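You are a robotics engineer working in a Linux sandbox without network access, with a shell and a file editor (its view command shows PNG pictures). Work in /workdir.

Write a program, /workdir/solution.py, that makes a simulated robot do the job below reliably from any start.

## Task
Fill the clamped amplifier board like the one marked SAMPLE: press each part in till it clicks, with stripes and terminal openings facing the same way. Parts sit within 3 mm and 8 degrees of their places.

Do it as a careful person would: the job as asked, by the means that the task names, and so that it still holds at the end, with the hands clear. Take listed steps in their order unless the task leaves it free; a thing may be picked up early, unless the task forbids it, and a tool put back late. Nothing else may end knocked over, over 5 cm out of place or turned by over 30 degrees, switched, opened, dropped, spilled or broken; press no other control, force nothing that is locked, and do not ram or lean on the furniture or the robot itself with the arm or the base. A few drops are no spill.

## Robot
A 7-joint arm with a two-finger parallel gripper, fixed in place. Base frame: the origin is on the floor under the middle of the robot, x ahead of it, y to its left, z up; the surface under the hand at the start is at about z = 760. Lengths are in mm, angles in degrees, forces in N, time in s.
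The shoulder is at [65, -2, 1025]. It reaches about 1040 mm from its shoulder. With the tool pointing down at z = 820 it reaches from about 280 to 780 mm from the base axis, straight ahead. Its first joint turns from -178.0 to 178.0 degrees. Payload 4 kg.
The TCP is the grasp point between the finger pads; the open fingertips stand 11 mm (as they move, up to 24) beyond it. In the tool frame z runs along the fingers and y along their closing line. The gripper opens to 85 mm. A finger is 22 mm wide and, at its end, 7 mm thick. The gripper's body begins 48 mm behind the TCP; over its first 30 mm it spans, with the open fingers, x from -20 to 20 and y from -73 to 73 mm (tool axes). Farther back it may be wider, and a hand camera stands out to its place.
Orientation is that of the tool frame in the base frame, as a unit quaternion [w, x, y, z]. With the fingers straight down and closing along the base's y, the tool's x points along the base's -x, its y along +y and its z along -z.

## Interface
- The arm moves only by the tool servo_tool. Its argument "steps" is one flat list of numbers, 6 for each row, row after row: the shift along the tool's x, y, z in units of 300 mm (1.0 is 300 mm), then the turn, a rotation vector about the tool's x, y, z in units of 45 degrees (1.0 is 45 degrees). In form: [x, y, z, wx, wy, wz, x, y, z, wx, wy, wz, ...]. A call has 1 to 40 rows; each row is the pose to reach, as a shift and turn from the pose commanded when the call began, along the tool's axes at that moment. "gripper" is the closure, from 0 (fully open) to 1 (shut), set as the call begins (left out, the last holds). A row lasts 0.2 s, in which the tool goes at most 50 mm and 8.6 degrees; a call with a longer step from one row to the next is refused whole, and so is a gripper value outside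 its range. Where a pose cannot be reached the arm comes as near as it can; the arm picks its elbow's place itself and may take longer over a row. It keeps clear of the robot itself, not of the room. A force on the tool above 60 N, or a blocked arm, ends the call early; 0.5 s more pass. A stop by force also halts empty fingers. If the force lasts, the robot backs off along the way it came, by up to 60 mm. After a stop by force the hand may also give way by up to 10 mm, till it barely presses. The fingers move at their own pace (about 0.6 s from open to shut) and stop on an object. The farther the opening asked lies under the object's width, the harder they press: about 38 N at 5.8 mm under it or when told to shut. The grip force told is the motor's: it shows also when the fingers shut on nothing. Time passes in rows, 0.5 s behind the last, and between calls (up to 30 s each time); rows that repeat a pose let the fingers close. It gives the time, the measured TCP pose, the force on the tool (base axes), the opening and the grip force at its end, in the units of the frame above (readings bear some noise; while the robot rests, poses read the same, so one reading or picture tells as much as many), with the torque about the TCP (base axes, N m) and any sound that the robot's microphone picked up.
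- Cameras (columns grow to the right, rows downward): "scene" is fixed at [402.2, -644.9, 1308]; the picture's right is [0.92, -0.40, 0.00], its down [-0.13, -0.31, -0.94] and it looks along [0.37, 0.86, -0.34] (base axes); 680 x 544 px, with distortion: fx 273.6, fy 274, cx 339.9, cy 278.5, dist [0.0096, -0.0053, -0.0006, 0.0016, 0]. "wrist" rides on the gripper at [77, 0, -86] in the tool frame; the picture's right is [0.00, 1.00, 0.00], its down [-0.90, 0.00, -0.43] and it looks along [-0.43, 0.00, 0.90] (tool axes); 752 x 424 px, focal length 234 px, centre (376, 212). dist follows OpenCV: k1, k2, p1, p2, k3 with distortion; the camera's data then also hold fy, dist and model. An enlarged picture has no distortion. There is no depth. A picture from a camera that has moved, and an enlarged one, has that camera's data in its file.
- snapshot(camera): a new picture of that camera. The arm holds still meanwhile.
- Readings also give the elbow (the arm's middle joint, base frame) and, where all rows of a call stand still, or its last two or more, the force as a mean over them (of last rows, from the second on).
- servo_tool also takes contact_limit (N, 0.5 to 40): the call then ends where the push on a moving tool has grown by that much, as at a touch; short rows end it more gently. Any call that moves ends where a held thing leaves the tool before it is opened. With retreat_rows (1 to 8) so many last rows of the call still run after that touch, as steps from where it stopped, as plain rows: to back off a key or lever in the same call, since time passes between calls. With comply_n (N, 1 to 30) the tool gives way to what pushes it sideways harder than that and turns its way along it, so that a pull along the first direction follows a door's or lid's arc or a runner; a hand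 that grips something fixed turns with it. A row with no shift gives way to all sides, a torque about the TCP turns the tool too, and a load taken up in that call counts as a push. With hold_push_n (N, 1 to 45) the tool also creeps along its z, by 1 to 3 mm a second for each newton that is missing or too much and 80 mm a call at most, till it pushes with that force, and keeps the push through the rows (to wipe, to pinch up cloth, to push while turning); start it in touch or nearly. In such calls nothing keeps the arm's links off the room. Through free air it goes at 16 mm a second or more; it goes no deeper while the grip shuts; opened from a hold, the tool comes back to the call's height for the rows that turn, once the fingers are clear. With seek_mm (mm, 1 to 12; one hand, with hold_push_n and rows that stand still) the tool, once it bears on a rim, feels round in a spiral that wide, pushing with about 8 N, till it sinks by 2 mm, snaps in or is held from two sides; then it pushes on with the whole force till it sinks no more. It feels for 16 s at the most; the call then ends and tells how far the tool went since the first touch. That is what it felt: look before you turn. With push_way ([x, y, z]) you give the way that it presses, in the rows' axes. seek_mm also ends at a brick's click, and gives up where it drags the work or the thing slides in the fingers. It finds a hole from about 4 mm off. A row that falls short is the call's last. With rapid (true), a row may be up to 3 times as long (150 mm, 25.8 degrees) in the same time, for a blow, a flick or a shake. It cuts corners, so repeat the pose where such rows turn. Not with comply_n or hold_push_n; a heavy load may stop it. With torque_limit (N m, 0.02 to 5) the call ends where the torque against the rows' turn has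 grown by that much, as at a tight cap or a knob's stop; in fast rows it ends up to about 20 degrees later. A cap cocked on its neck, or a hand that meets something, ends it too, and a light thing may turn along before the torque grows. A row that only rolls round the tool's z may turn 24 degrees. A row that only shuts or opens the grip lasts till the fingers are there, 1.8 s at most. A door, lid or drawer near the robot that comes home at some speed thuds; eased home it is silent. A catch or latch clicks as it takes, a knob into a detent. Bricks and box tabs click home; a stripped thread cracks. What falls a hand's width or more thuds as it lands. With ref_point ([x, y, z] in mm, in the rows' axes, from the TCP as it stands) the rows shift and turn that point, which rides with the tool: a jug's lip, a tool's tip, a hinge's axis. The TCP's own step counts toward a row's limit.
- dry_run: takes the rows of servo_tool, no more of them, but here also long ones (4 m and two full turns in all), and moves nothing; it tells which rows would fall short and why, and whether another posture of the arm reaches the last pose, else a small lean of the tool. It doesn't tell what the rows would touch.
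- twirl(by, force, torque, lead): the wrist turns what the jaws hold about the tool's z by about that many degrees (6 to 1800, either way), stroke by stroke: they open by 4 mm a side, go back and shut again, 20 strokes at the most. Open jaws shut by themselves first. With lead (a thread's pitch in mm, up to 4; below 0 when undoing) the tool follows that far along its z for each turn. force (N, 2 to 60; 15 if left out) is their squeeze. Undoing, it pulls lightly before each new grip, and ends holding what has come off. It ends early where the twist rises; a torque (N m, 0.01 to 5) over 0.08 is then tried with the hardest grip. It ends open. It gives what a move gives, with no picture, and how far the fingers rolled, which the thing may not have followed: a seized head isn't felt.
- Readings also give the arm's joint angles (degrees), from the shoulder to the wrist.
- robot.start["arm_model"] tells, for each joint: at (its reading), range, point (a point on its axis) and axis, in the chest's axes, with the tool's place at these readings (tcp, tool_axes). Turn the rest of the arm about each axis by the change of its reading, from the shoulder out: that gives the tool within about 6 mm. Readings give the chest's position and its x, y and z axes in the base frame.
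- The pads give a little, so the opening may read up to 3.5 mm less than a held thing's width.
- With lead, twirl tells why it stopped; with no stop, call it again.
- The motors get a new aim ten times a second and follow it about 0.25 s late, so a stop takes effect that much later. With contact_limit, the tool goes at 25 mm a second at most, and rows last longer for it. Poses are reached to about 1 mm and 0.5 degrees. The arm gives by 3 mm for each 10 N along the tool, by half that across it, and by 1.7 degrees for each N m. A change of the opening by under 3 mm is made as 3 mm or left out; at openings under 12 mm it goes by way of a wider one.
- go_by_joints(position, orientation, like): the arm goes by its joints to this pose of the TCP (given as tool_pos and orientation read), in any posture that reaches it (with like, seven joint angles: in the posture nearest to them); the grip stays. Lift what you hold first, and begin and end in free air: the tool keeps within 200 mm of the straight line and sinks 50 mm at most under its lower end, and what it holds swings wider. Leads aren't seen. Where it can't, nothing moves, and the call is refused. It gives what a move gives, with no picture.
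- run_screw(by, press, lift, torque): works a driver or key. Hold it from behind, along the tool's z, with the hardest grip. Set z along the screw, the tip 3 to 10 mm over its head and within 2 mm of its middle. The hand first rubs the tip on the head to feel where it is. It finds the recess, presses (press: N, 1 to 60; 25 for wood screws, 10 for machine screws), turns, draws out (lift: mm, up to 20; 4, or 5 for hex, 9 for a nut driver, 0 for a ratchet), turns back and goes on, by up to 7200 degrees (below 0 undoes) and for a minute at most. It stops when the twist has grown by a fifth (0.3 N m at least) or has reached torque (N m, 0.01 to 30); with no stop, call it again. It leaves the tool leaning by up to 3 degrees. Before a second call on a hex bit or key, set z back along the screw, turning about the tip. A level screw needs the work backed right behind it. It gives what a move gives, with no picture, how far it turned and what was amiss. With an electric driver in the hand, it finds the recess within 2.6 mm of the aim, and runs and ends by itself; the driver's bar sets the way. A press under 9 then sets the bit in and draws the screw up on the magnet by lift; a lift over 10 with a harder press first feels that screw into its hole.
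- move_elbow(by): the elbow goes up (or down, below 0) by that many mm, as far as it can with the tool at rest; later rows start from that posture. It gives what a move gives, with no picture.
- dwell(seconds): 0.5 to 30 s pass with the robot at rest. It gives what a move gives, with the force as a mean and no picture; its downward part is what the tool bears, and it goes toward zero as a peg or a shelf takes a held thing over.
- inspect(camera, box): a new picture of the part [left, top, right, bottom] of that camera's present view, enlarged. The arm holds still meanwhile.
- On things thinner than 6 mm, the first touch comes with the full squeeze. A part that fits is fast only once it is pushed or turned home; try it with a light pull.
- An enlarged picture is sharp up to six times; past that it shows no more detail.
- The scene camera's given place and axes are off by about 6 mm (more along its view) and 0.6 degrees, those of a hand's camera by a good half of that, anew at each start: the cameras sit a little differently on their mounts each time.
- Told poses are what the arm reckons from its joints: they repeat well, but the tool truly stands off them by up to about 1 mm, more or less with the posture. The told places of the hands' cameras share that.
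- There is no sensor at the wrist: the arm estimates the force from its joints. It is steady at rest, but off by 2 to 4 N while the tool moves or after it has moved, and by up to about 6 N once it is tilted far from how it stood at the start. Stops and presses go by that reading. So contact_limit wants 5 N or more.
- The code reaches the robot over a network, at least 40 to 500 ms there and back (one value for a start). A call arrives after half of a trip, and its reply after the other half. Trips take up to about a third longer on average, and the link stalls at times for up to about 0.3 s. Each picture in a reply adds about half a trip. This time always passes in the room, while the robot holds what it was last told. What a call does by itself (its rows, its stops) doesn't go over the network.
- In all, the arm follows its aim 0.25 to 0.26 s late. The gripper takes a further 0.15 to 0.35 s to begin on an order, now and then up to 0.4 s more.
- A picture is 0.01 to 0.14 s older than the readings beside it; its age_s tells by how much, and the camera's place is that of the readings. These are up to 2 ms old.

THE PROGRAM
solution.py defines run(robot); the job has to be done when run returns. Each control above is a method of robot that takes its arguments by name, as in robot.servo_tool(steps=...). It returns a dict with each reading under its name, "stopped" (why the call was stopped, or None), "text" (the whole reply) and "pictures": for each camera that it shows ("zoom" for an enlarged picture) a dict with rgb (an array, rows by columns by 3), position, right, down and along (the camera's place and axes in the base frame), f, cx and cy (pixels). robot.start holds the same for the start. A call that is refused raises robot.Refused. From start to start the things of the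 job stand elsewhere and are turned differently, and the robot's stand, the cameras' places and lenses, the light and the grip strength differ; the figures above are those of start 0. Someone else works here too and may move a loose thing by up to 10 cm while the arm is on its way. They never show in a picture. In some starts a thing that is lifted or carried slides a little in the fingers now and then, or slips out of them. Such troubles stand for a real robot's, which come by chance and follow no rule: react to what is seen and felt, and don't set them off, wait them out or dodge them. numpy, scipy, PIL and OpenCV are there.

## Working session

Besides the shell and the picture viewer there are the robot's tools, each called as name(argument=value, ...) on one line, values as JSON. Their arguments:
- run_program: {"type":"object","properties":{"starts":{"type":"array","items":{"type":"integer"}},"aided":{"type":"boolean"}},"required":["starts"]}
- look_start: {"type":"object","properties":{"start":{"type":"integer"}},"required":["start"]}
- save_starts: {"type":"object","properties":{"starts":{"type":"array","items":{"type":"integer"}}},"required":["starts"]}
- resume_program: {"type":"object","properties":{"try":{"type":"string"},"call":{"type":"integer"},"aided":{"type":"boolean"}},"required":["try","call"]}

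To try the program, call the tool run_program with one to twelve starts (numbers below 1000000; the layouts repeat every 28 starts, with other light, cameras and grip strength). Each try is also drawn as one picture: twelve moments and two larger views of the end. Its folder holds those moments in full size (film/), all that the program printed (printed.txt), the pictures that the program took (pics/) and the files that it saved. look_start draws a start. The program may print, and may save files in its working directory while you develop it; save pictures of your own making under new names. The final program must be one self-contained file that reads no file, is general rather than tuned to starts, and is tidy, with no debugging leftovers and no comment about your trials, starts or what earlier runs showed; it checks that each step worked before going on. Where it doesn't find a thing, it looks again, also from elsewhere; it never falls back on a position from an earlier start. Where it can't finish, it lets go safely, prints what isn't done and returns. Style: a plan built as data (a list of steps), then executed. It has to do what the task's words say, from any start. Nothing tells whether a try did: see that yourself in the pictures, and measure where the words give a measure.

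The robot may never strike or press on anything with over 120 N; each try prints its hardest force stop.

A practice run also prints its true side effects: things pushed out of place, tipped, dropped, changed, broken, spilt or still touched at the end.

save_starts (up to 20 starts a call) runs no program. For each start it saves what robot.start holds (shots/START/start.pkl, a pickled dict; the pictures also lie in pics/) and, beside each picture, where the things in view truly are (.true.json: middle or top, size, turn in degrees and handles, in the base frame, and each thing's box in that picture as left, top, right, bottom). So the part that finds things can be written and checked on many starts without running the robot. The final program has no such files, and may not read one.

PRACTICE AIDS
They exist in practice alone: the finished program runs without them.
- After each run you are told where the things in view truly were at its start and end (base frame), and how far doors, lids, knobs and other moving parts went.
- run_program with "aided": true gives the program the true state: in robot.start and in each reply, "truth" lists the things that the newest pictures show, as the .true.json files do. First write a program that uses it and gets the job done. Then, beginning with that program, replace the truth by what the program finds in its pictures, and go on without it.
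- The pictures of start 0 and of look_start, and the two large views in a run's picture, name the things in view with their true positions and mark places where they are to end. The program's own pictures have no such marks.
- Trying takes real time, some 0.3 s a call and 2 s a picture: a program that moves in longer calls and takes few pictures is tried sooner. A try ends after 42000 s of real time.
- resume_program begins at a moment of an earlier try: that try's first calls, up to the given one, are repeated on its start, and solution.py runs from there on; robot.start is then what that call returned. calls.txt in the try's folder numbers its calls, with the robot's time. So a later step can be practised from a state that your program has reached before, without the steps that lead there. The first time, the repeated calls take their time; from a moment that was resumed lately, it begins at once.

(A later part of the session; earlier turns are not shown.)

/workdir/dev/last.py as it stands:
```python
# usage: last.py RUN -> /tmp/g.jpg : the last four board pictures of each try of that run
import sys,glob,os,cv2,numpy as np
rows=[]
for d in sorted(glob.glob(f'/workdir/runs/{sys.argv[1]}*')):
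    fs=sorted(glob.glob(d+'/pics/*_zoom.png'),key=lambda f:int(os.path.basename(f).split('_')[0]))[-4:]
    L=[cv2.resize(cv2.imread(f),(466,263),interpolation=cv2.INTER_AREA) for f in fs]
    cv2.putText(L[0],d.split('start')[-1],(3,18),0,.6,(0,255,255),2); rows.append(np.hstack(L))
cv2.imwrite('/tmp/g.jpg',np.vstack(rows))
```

run_program(starts=[28000,29012,30021,31023])

```text
start 28000: the program ran to its end; ended at 2559 s after 1087 calls; force stops 0; side effects: none; picture: runs/045_start28000/film.png
truly, at the start (base frame, mm): red plug fuse middle [477.0, 108.0, 763.0], turned 71.0 degrees; blue plug fuse middle [560.0, 38.0, 763.0], turned -37.0 degrees; yellow film capacitor middle [570.0, 2.0, 765.0], turned -20.0 degrees; yellow film capacitor middle [624.0, 283.0, 765.0], turned 42.0 degrees; grey terminal block middle [576.0, 326.0, 766.0], turned 21.0 degrees; grey terminal block middle [517.0, 58.0, 766.0], turned 167.0 degrees; orange relay middle [692.0, 70.0, 768.0], turned -157.0 degrees; orange relay middle [765.0, 136.0, 768.0], turned 28.0 degrees; copper choke middle [783.0, 66.0, 769.0], turned 125.0 degrees; copper choke middle [391.0, 221.0, 769.0], turned -158.0 degrees; slim green capacitor middle [452.0, 203.0, 766.0], turned 113.0 degrees; slim green capacitor middle [693.0, -37.0, 766.0], turned -77.0 degrees; slim purple capacitor middle [726.0, 180.0, 766.0], turned 111.0 degrees; slim purple capacitor middle [428.0, 195.0, 766.0], turned -45.0 degrees; heat sink middle [627.0, -25.0, 771.0], turned 90.0 degrees; large black capacitor middle [699.0, 247.0, 773.0], turned 52.0 degrees
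truly, at the end (base frame, mm): red plug fuse middle [355.0, 430.0, 786.0], turned -45.0 degrees; blue plug fuse middle [375.0, 410.0, 786.0], turned 135.0 degrees; yellow film capacitor middle [462.0, 323.0, 788.0], turned -45.0 degrees; yellow film capacitor middle [481.0, 304.0, 788.0], turned -45.0 degrees; grey terminal block middle [402.0, 322.0, 788.0], turned -45.0 degrees; grey terminal block middle [326.0, 398.0, 788.0], turned -45.0 degrees; orange relay middle [377.0, 347.0, 788.0], turned 135.0 degrees; orange relay middle [351.0, 373.0, 788.0], turned -45.0 degrees; copper choke middle [485.0, 359.0, 789.0], turned -43.0 degrees; copper choke middle [508.0, 337.0, 789.0], turned -42.0 degrees; slim green capacitor middle [445.0, 340.0, 790.0], turned -45.0 degrees; slim green capacitor middle [394.0, 391.0, 790.0], turned -45.0 degrees; slim purple capacitor middle [428.0, 358.0, 790.0], turned -46.0 degrees; slim purple capacitor middle [411.0, 374.0, 790.0], turned -45.0 degrees; heat sink middle [452.0, 393.0, 795.0], turned -45.0 degrees; large black capacitor middle [417.0, 427.0, 798.0], turned -45.0 degrees
all parts have clicked in

start 29012: the program ran to its end; ended at 2515 s after 1108 calls; force stops 0; side effects: none; picture: runs/045_start29012/film.png
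truly, at the start (base frame, mm): red plug fuse middle [632.0, 123.0, 763.0], turned 46.0 degrees; blue plug fuse middle [501.0, 148.0, 763.0], turned 123.0 degrees; yellow film capacitor middle [535.0, 116.0, 765.0], turned -161.0 degrees; yellow film capacitor middle [424.0, 209.0, 765.0], turned -74.0 degrees; grey terminal block middle [439.0, 251.0, 766.0], turned -106.0 degrees; grey terminal block middle [681.0, 95.0, 766.0], turned -98.0 degrees; orange relay middle [465.0, 171.0, 768.0], turned 156.0 degrees; orange relay middle [440.0, 339.0, 768.0], turned -73.0 degrees; copper choke middle [653.0, 322.0, 769.0], turned 154.0 degrees; copper choke middle [479.0, 266.0, 781.0], turned -131.0 degrees; slim green capacitor middle [378.0, 286.0, 766.0], turned 163.0 degrees; slim green capacitor middle [681.0, 179.0, 766.0], turned -158.0 degrees; slim purple capacitor middle [613.0, 71.0, 766.0], turned -36.0 degrees; slim purple capacitor middle [606.0, 376.0, 766.0], turned 13.0 degrees; heat sink middle [730.0, 237.0, 771.0], turned -39.0 degrees; large black capacitor middle [539.0, 383.0, 789.0], turned -45.0 degrees
truly, at the end (base frame, mm): red plug fuse middle [319.0, 536.0, 786.0], turned -45.0 degrees; blue plug fuse middle [339.0, 516.0, 786.0], turned -45.0 degrees; yellow film capacitor middle [427.0, 429.0, 788.0], turned -45.0 degrees; yellow film capacitor middle [445.0, 410.0, 788.0], turned -45.0 degrees; grey terminal block middle [367.0, 428.0, 788.0], turned -45.0 degrees; grey terminal block middle [290.0, 504.0, 788.0], turned -45.0 degrees; orange relay middle [316.0, 479.0, 788.0], turned -45.0 degrees; orange relay middle [341.0, 453.0, 788.0], turned 135.0 degrees; copper choke middle [450.0, 465.0, 789.0], turned -45.0 degrees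; copper choke middle [472.0, 443.0, 789.0], turned 135.0 degrees; slim green capacitor middle [358.0, 497.0, 790.0], turned -44.0 degrees; slim green capacitor middle [409.0, 446.0, 790.0], turned -45.0 degrees; slim purple capacitor middle [375.0, 480.0, 790.0], turned -45.0 degrees; slim purple capacitor middle [392.0, 463.0, 790.0], turned -45.0 degrees; heat sink middle [416.0, 499.0, 795.0], turned -45.0 degrees; large black capacitor middle [382.0, 533.0, 798.0], turned -45.0 degrees
fit C1: there is no room to take the large capacitor
all parts have clicked in

start 30021: the program ran to its end; ended at 3250 s after 1421 calls; force stops 0; side effects: none; picture: runs/045_start30021/film.png
truly, at the start (base frame, mm): red plug fuse middle [565.0, 157.0, 763.0], turned -66.0 degrees; blue plug fuse middle [609.0, 108.0, 763.0], turned 72.0 degrees; yellow film capacitor middle [750.0, 113.0, 765.0], turned -116.0 degrees; yellow film capacitor middle [675.0, 249.0, 779.0], turned -134.0 degrees; grey terminal block middle [858.0, 164.0, 766.0], turned -140.0 degrees; grey terminal block middle [631.0, 418.0, 766.0], turned -73.0 degrees; orange relay middle [545.0, 212.0, 768.0], turned -125.0 degrees; orange relay middle [468.0, 238.0, 768.0], turned -22.0 degrees; copper choke middle [665.0, 380.0, 769.0], turned 38.0 degrees; copper choke middle [743.0, 38.0, 769.0], turned -108.0 degrees; slim green capacitor middle [505.0, 270.0, 766.0], turned 21.0 degrees; slim green capacitor middle [685.0, 130.0, 782.0], turned 45.0 degrees; slim purple capacitor middle [693.0, 57.0, 766.0], turned 145.0 degrees; slim purple capacitor middle [713.0, 340.0, 766.0], turned 26.0 degrees; heat sink middle [548.0, 314.0, 776.0], turned -139.0 degrees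; large black capacitor middle [474.0, 314.0, 777.0], turned -174.0 degrees
truly, at the end (base frame, mm): red plug fuse middle [425.0, 501.0, 786.0], turned -45.0 degrees; blue plug fuse middle [445.0, 481.0, 786.0], turned -45.0 degrees; yellow film capacitor middle [551.0, 375.0, 788.0], turned 135.0 degrees; yellow film capacitor middle [533.0, 393.0, 788.0], turned -44.0 degrees; grey terminal block middle [397.0, 469.0, 788.0], turned -45.0 degrees; grey terminal block middle [473.0, 393.0, 788.0], turned -45.0 degrees; orange relay middle [447.0, 418.0, 788.0], turned -45.0 degrees; orange relay middle [422.0, 444.0, 788.0], turned -45.0 degrees; copper choke middle [578.0, 408.0, 789.0], turned 137.0 degrees; copper choke middle [556.0, 430.0, 789.0], turned 137.0 degrees; slim green capacitor middle [464.0, 462.0, 790.0], turned -45.0 degrees; slim green capacitor middle [515.0, 411.0, 790.0], turned -45.0 degrees; slim purple capacitor middle [481.0, 445.0, 790.0], turned -45.0 degrees; slim purple capacitor middle [498.0, 428.0, 790.0], turned -46.0 degrees; heat sink middle [522.0, 463.0, 795.0], turned -45.0 degrees; large black capacitor middle [488.0, 498.0, 798.0], turned -44.0 degrees
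fit C5: the arm was stopped on its way: stopped in row 6: the held thing left the tool; the commanded pose is now the measured one
fit C7: the film capacitor is no longer where it was
fit C7: the arm was stopped on its way: stopped in row 27: the held thing left the tool; the commanded pose is now the measured one
fit C6: the arm was stopped on its way: stopped in row 14: the held thing left the tool; the commanded pose is now the measured one
fit C2: the arm was stopped on its way: stopped in row 7: the held thing left the tool; the commanded pose is now the measured one
fit C4: the green capacitor does not sit still in the fingers
all parts have clicked in

start 31023: the program ran to its end; ended at 3011 s after 1114 calls; force stops 0; side effects: none; picture: runs/045_start31023/film.png
truly, at the start (base frame, mm): red plug fuse middle [790.0, 212.0, 763.0], turned 94.0 degrees; blue plug fuse middle [538.0, 167.0, 763.0], turned -31.0 degrees; yellow film capacitor middle [586.0, 186.0, 769.0], turned -50.0 degrees; yellow film capacitor middle [706.0, 281.0, 779.0], turned 140.0 degrees; grey terminal block middle [438.0, 265.0, 766.0], turned -52.0 degrees; grey terminal block middle [540.0, 369.0, 766.0], turned -149.0 degrees; orange relay middle [470.0, 328.0, 773.0], turned 141.0 degrees; orange relay middle [566.0, 398.0, 768.0], turned 81.0 degrees; copper choke middle [633.0, 100.0, 769.0], turned -33.0 degrees; copper choke middle [693.0, 54.0, 769.0], turned 155.0 degrees; slim green capacitor middle [781.0, 267.0, 766.0], turned -5.0 degrees; slim green capacitor middle [731.0, 189.0, 766.0], turned -74.0 degrees; slim purple capacitor middle [405.0, 339.0, 766.0], turned -159.0 degrees; slim purple capacitor middle [705.0, 148.0,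 766.0], turned 72.0 degrees; heat sink middle [777.0, 137.0, 771.0], turned -134.0 degrees; large black capacitor middle [584.0, 284.0, 788.0], turned 31.0 degrees
truly, at the end (base frame, mm): red plug fuse middle [390.0, 536.0, 786.0], turned -45.0 degrees; blue plug fuse middle [410.0, 516.0, 786.0], turned -45.0 degrees; yellow film capacitor middle [498.0, 429.0, 788.0], turned 135.0 degrees; yellow film capacitor middle [516.0, 410.0, 788.0], turned 135.0 degrees; grey terminal block middle [361.0, 504.0, 788.0], turned -44.0 degrees; grey terminal block middle [438.0, 428.0, 788.0], turned -44.0 degrees; orange relay middle [387.0, 479.0, 788.0], turned -45.0 degrees; orange relay middle [412.0, 453.0, 788.0], turned -45.0 degrees; copper choke middle [543.0, 443.0, 789.0], turned -44.0 degrees; copper choke middle [520.0, 465.0, 789.0], turned -47.0 degrees; slim green capacitor middle [429.0, 497.0, 790.0], turned -43.0 degrees; slim green capacitor middle [480.0, 446.0, 790.0], turned -42.0 degrees; slim purple capacitor middle [446.0, 480.0, 790.0], turned -42.0 degrees; slim purple capacitor middle [463.0, 463.0, 790.0], turned -42.0 degrees; heat sink middle [487.0, 499.0, 795.0], turned 135.0 degrees; large black capacitor middle [452.0, 533.0, 798.0], turned -43.0 degrees
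fit C1: the pins of the large capacitor do not find the slot
fit C6: the arm was stopped on its way: stopped in row 10: the held thing left the tool; the commanded pose is now the measured one
fit C7: the arm was stopped on its way: stopped in row 30: the held thing left the tool; the commanded pose is now the measured one
fit C8: the film capacitor is stuck in the foam
all parts have clicked in
```

```bash
cd /workdir && python dev/last.py 045; for d in runs/043* runs/044* runs/045*; do echo "== $d"; cat $d/printed.txt; done
```

```text
== runs/043_start20001
fit BASS: the knob is not between the fingers
fit C6: the purple capacitor does not sit still in the fingers
all parts have clicked in
== runs/043_start21014
fit K2: the arm was stopped on its way: stopped in row 20: the held thing left the tool; the commanded pose is now the measured one
fit F1: the red fuse is not between the fingers
fit F1: the pins of the red fuse do not find the slot
fit C6: the purple capacitor is stuck in the foam
all parts have clicked in
== runs/043_start22009
fit K1: the arm was stopped on its way: stopped in row 30: the held thing left the tool; the commanded pose is now the measured one
fit J1: the arm was stopped on its way: stopped in row 20: the held thing left the tool; the commanded pose is now the measured one
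fit L2: the arm was stopped on its way: stopped in row 9: the held thing left the tool; the commanded pose is now the measured one
fit F1: the arm was stopped on its way: it fell short
fit F2: the arm was stopped on its way: stopped in row 8: the held thing left the tool; the commanded pose is now the measured one
all parts have clicked in
== runs/043_start23029
fit J1: the arm was stopped on its way: stopped in row 9: the held thing left the tool; the commanded pose is now the measured one
fit K1: the relay does not sit still in the fingers
fit C7: the arm was stopped on its way: stopped in row 10: the held thing left the tool; the commanded pose is now the measured one
fit C6: there is no room to take the purple capacitor
fit C6: there is no room to take the purple capacitor
fit C8: there is no room to take the film capacitor
fit C8: there is no room to take the film capacitor
fit F1: there is no room to take the red fuse
fit F1: there is no room to take the red fuse
fit HS1: the heat sink sits badly in the fingers
fit C2: the arm was stopped on its way: stopped in row 7: the held thing left the tool; the commanded pose is now the measured one
fit F1: the arm was stopped on its way: stopped in row 9: the held thing left the tool; the commanded pose is now the measured one
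all parts have clicked in
== runs/044_start24012
fit VOL: the knob is no longer where it was
all parts have clicked in
== runs/044_start25022
fit HS1: the heat sink does not sit still in the fingers
fit F1: the arm was stopped on its way: stopped in row 5: the held thing left the tool; the commanded pose is now the measured one
all parts have clicked in
== runs/044_start26010
fit C1: the arm was stopped on its way: stopped in row 20: the held thing left the tool; the commanded pose is now the measured one
fit C6: there is no room to take the purple capacitor
fit C6: there is no room to take the purple capacitor
fit L2: the choke does not sit still in the fingers
fit F2: the arm was stopped on its way: stopped in row 4: the held thing left the tool; the commanded pose is now the measured one
fit F1: the arm was stopped on its way: stopped in row 8: the held thing left the tool; the commanded pose is now the measured one
all parts have clicked in
== runs/044_start27016
fit C4: there is no room to take the green capacitor
fit C4: there is no room to take the green capacitor
all parts have clicked in
== runs/045_start28000
all parts have clicked in
== runs/045_start29012
fit C1: there is no room to take the large capacitor
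all parts have clicked in
== runs/045_start30021
fit C5: the arm was stopped on its way: stopped in row 6: the held thing left the tool; the commanded pose is now the measured one
fit C7: the film capacitor is no longer where it was
fit C7: the arm was stopped on its way: stopped in row 27: the held thing left the tool; the commanded pose is now the measured one
fit C6: the arm was stopped on its way: stopped in row 14: the held thing left the tool; the commanded pose is now the measured one
fit C2: the arm was stopped on its way: stopped in row 7: the held thing left the tool; the commanded pose is now the measured one
fit C4: the green capacitor does not sit still in the fingers
all parts have clicked in
== runs/045_start31023
fit C1: the pins of the large capacitor do not find the slot
fit C6: the arm was stopped on its way: stopped in row 10: the held thing left the tool; the commanded pose is now the measured one
fit C7: the arm was stopped on its way: stopped in row 30: the held thing left the tool; the commanded pose is now the measured one
fit C8: the film capacitor is stuck in the foam
all parts have clicked in
```

View /tmp/g.jpg

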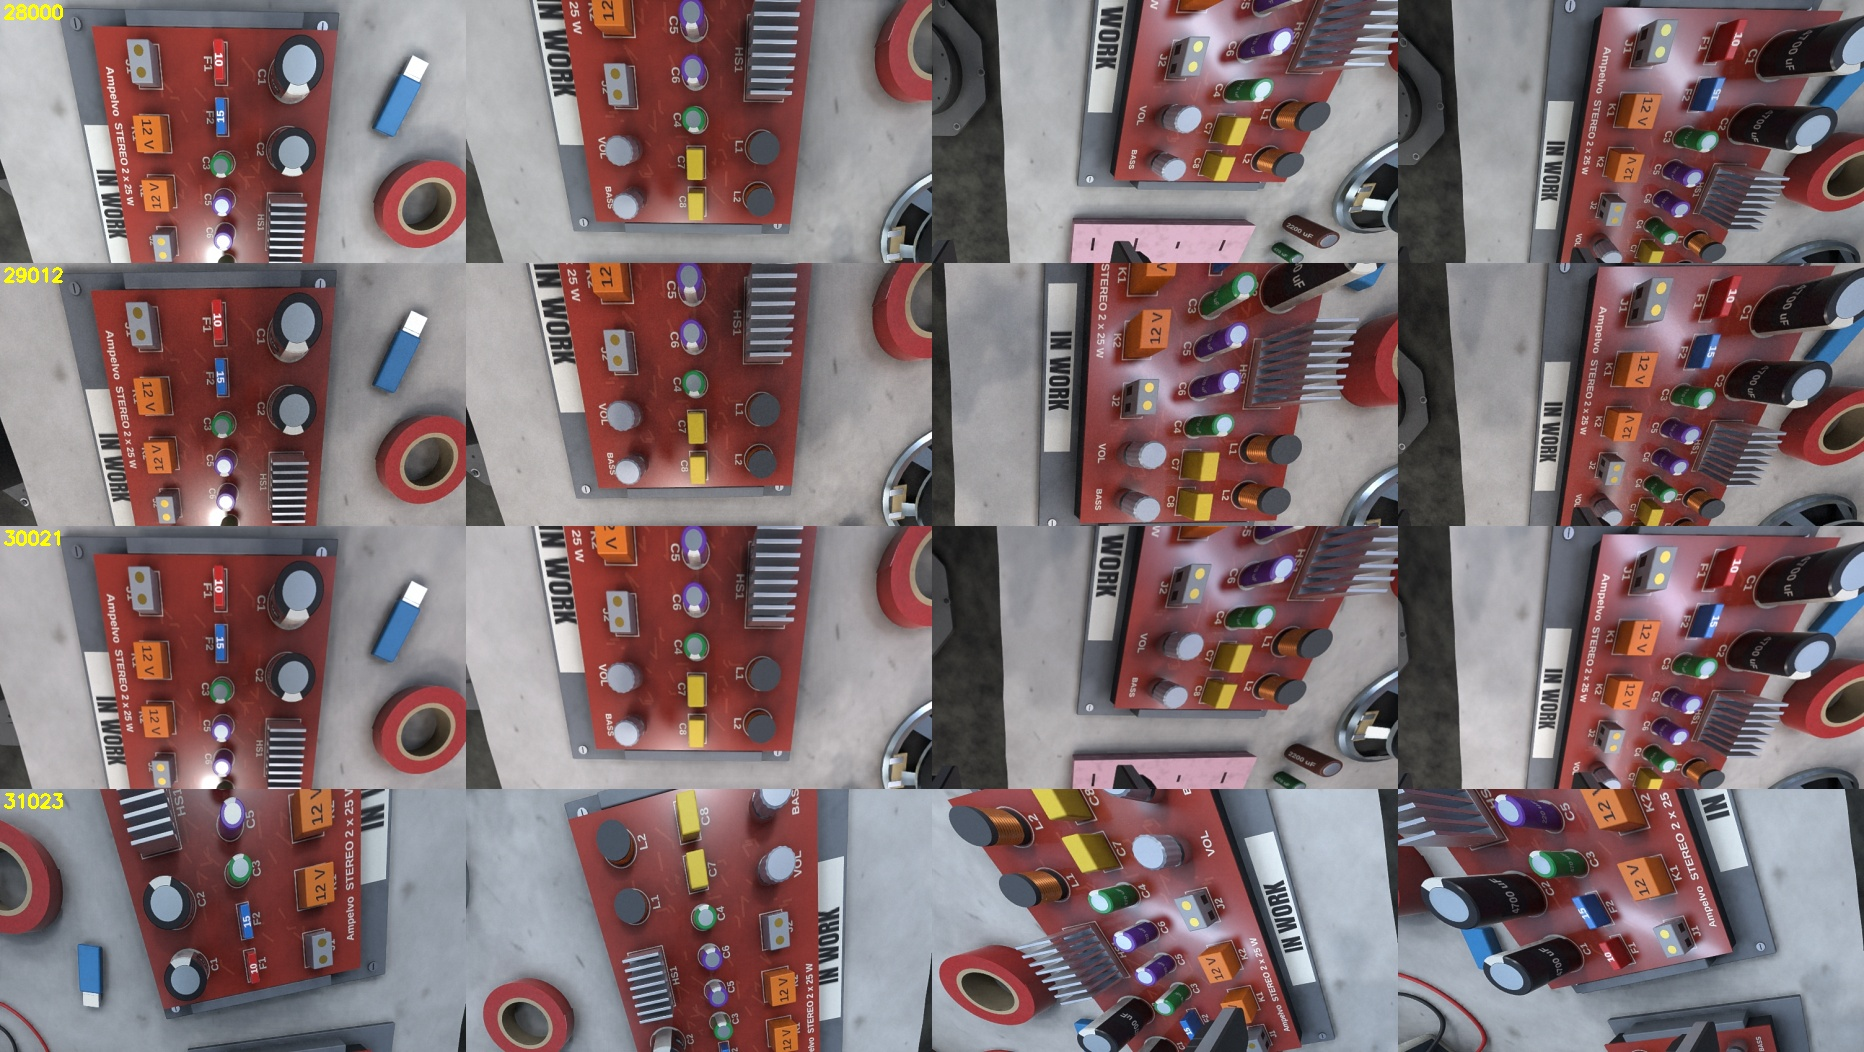

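View /workdir/runs/045_start31023/film.png

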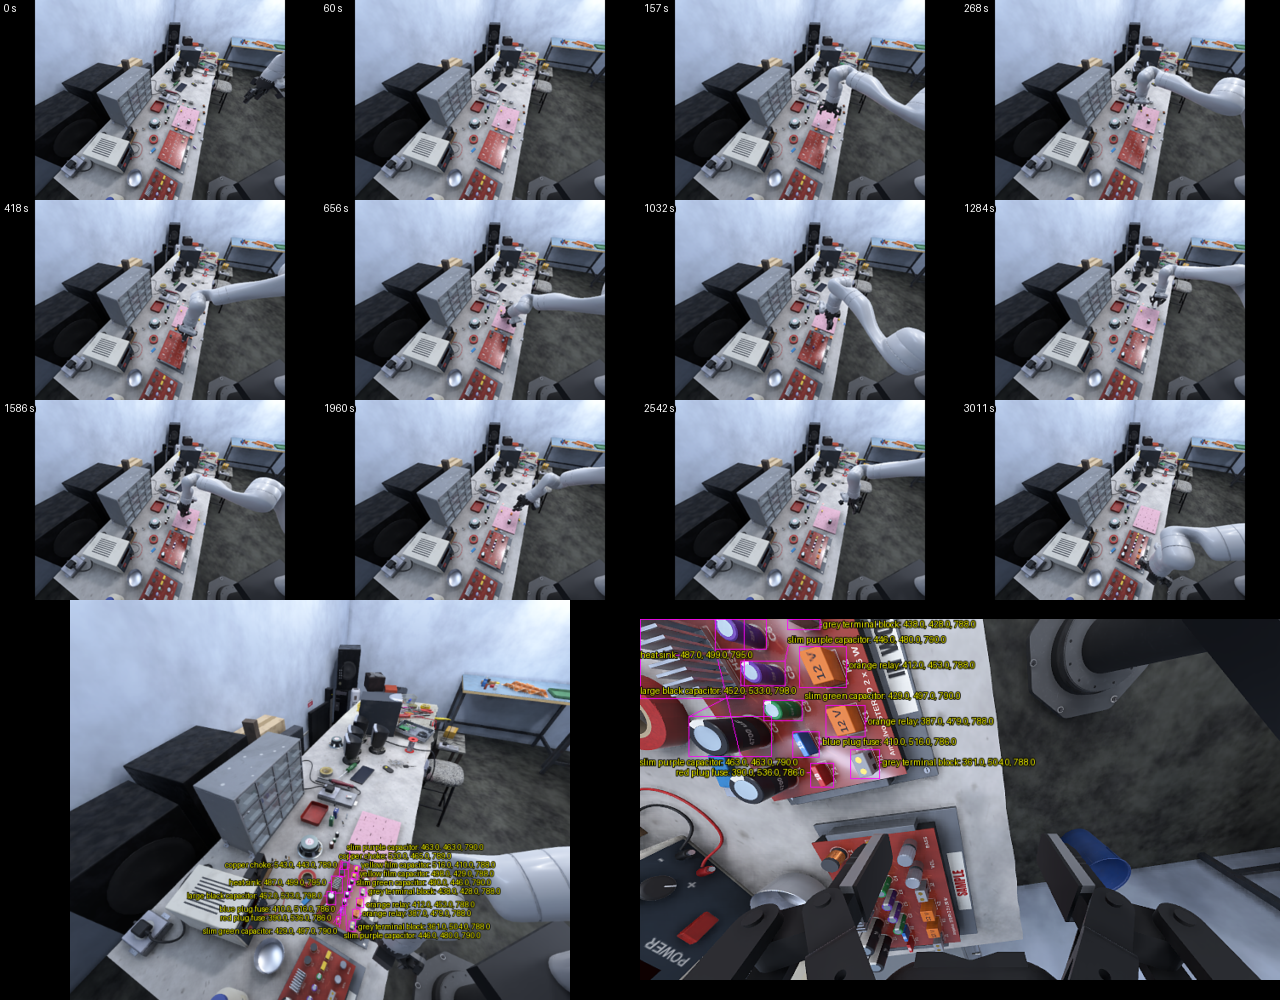

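```bash
cd /workdir && cmp solution.py keep/final_v4.py && echo unchanged; python -m py_compile solution.py && echo compiles; grep -nE "^(import|from) " solution.py; echo "--- file access / leftovers:"; grep -nEi "open\(|imread|imwrite|pickle|np\.load|np\.save|truth|debug|TODO|trial|start [0-9]|earlier run" solution.py; echo "--- prints:"; grep -n "print(" solution.py; echo "--- drops per try:"; grep -c "left the tool" runs/04[345]_*/printed.txt; tail -60 solution.py
```

```text
unchanged
compiles
9:from contextlib import suppress
10:from functools import cache, cached_property, partial
11:from itertools import cycle, islice, product
13:import cv2
14:import numpy as np
15:from scipy import ndimage
16:from scipy.optimize import least_squares
17:from scipy.spatial import cKDTree
18:from scipy.spatial.transform import Rotation
--- file access / leftovers:
2152:    def trials(self, gap):
2173:        goals, touches, deep, lowest = list(self.trials(gap)), [], max(2.2, gap + 1.3), np.inf
--- prints:
2543:                print(f"{name}: {trouble}")
2562:        print("not done, still empty: " + ", ".join(empty))
2564:        print(f"not done: {len(job.fitted) - job.arm.clicks} of the fitted parts did not click")
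2566:        print("all parts have clicked in")
--- drops per try:
runs/043_start20001/printed.txt:0
runs/043_start21014/printed.txt:1
runs/043_start22009/printed.txt:4
runs/043_start23029/printed.txt:4
runs/044_start24012/printed.txt:0
runs/044_start25022/printed.txt:1
runs/044_start26010/printed.txt:3
runs/044_start27016/printed.txt:0
runs/045_start28000/printed.txt:0
runs/045_start29012/printed.txt:0
runs/045_start30021/printed.txt:4
runs/045_start31023/printed.txt:2
        """Compares the board with the sample; places that clearly differ count as empty again."""
        views = self.hand.look_over(self.bench.board)
        for place in list(self.fitted):
            wanted_kind, wanted_seat = self.seats[place]
            options = read_place(views, self.bench.board, place)
            if not any(kind is wanted_kind and angle_between(seat, wanted_seat) < 90
                       and match > 0.15 and evidence >= options[0][0] - 0.2 * abs(options[0][0])
                       for evidence, match, kind, seat in options):
                self.vacate(place)

    def recover(self):
        """Frees the hand after a step has gone wrong, and finds out what has become of the part in work."""
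        transfer, self.transfer = self.transfer, None
        for anyhow in (False, False, True):
            with suppress(*self.mishaps):
                if transfer:
                    transfer.give_up(anyhow)
            with suppress(*self.mishaps):
                self.hand.get_clear()
            if self.hand.load is None:
                break
        self.hand.load = None
        with suppress(*self.mishaps):
            if transfer and not self.replace(transfer.part, self.study(transfer.part)):
                self.find_parts()


def execute(job, plan):
    """Works through a list of (name, action) steps, giving each a second try; returns whether all were done."""
    done = True
    for name, action in plan:
        for _ in range(2):
            try:
                action()
                break
            except job.mishaps as trouble:
                print(f"{name}: {trouble}")
                job.recover()
        else:
            done = False
    return done


def run(robot):
    job = Job(robot)
    preparation = [("measure the bench", job.hand.learn_bench), ("read the sample", job.read_sample)]
    if all(execute(job, [step]) or execute(job, [step]) for step in preparation):
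        for _ in range(5):
            if len(job.fitted) < len(PLACES) and execute(job, [("find the parts", job.find_parts)]):
                plan = [(f"fit {place.name}", partial(job.fill, place)) for place in job.order()]
                execute(job, plan + [("check the board", job.check_board)])
        execute(job, [("press all parts home", job.press_home)])
    job.recover()
    empty = [place.name for place in PLACES if place not in job.fitted]
    if empty:
        print("not done, still empty: " + ", ".join(empty))
    if job.arm.clicks < len(job.fitted):
        print(f"not done: {len(job.fitted) - job.arm.clicks} of the fitted parts did not click")
    elif not empty:
        print("all parts have clicked in")
```

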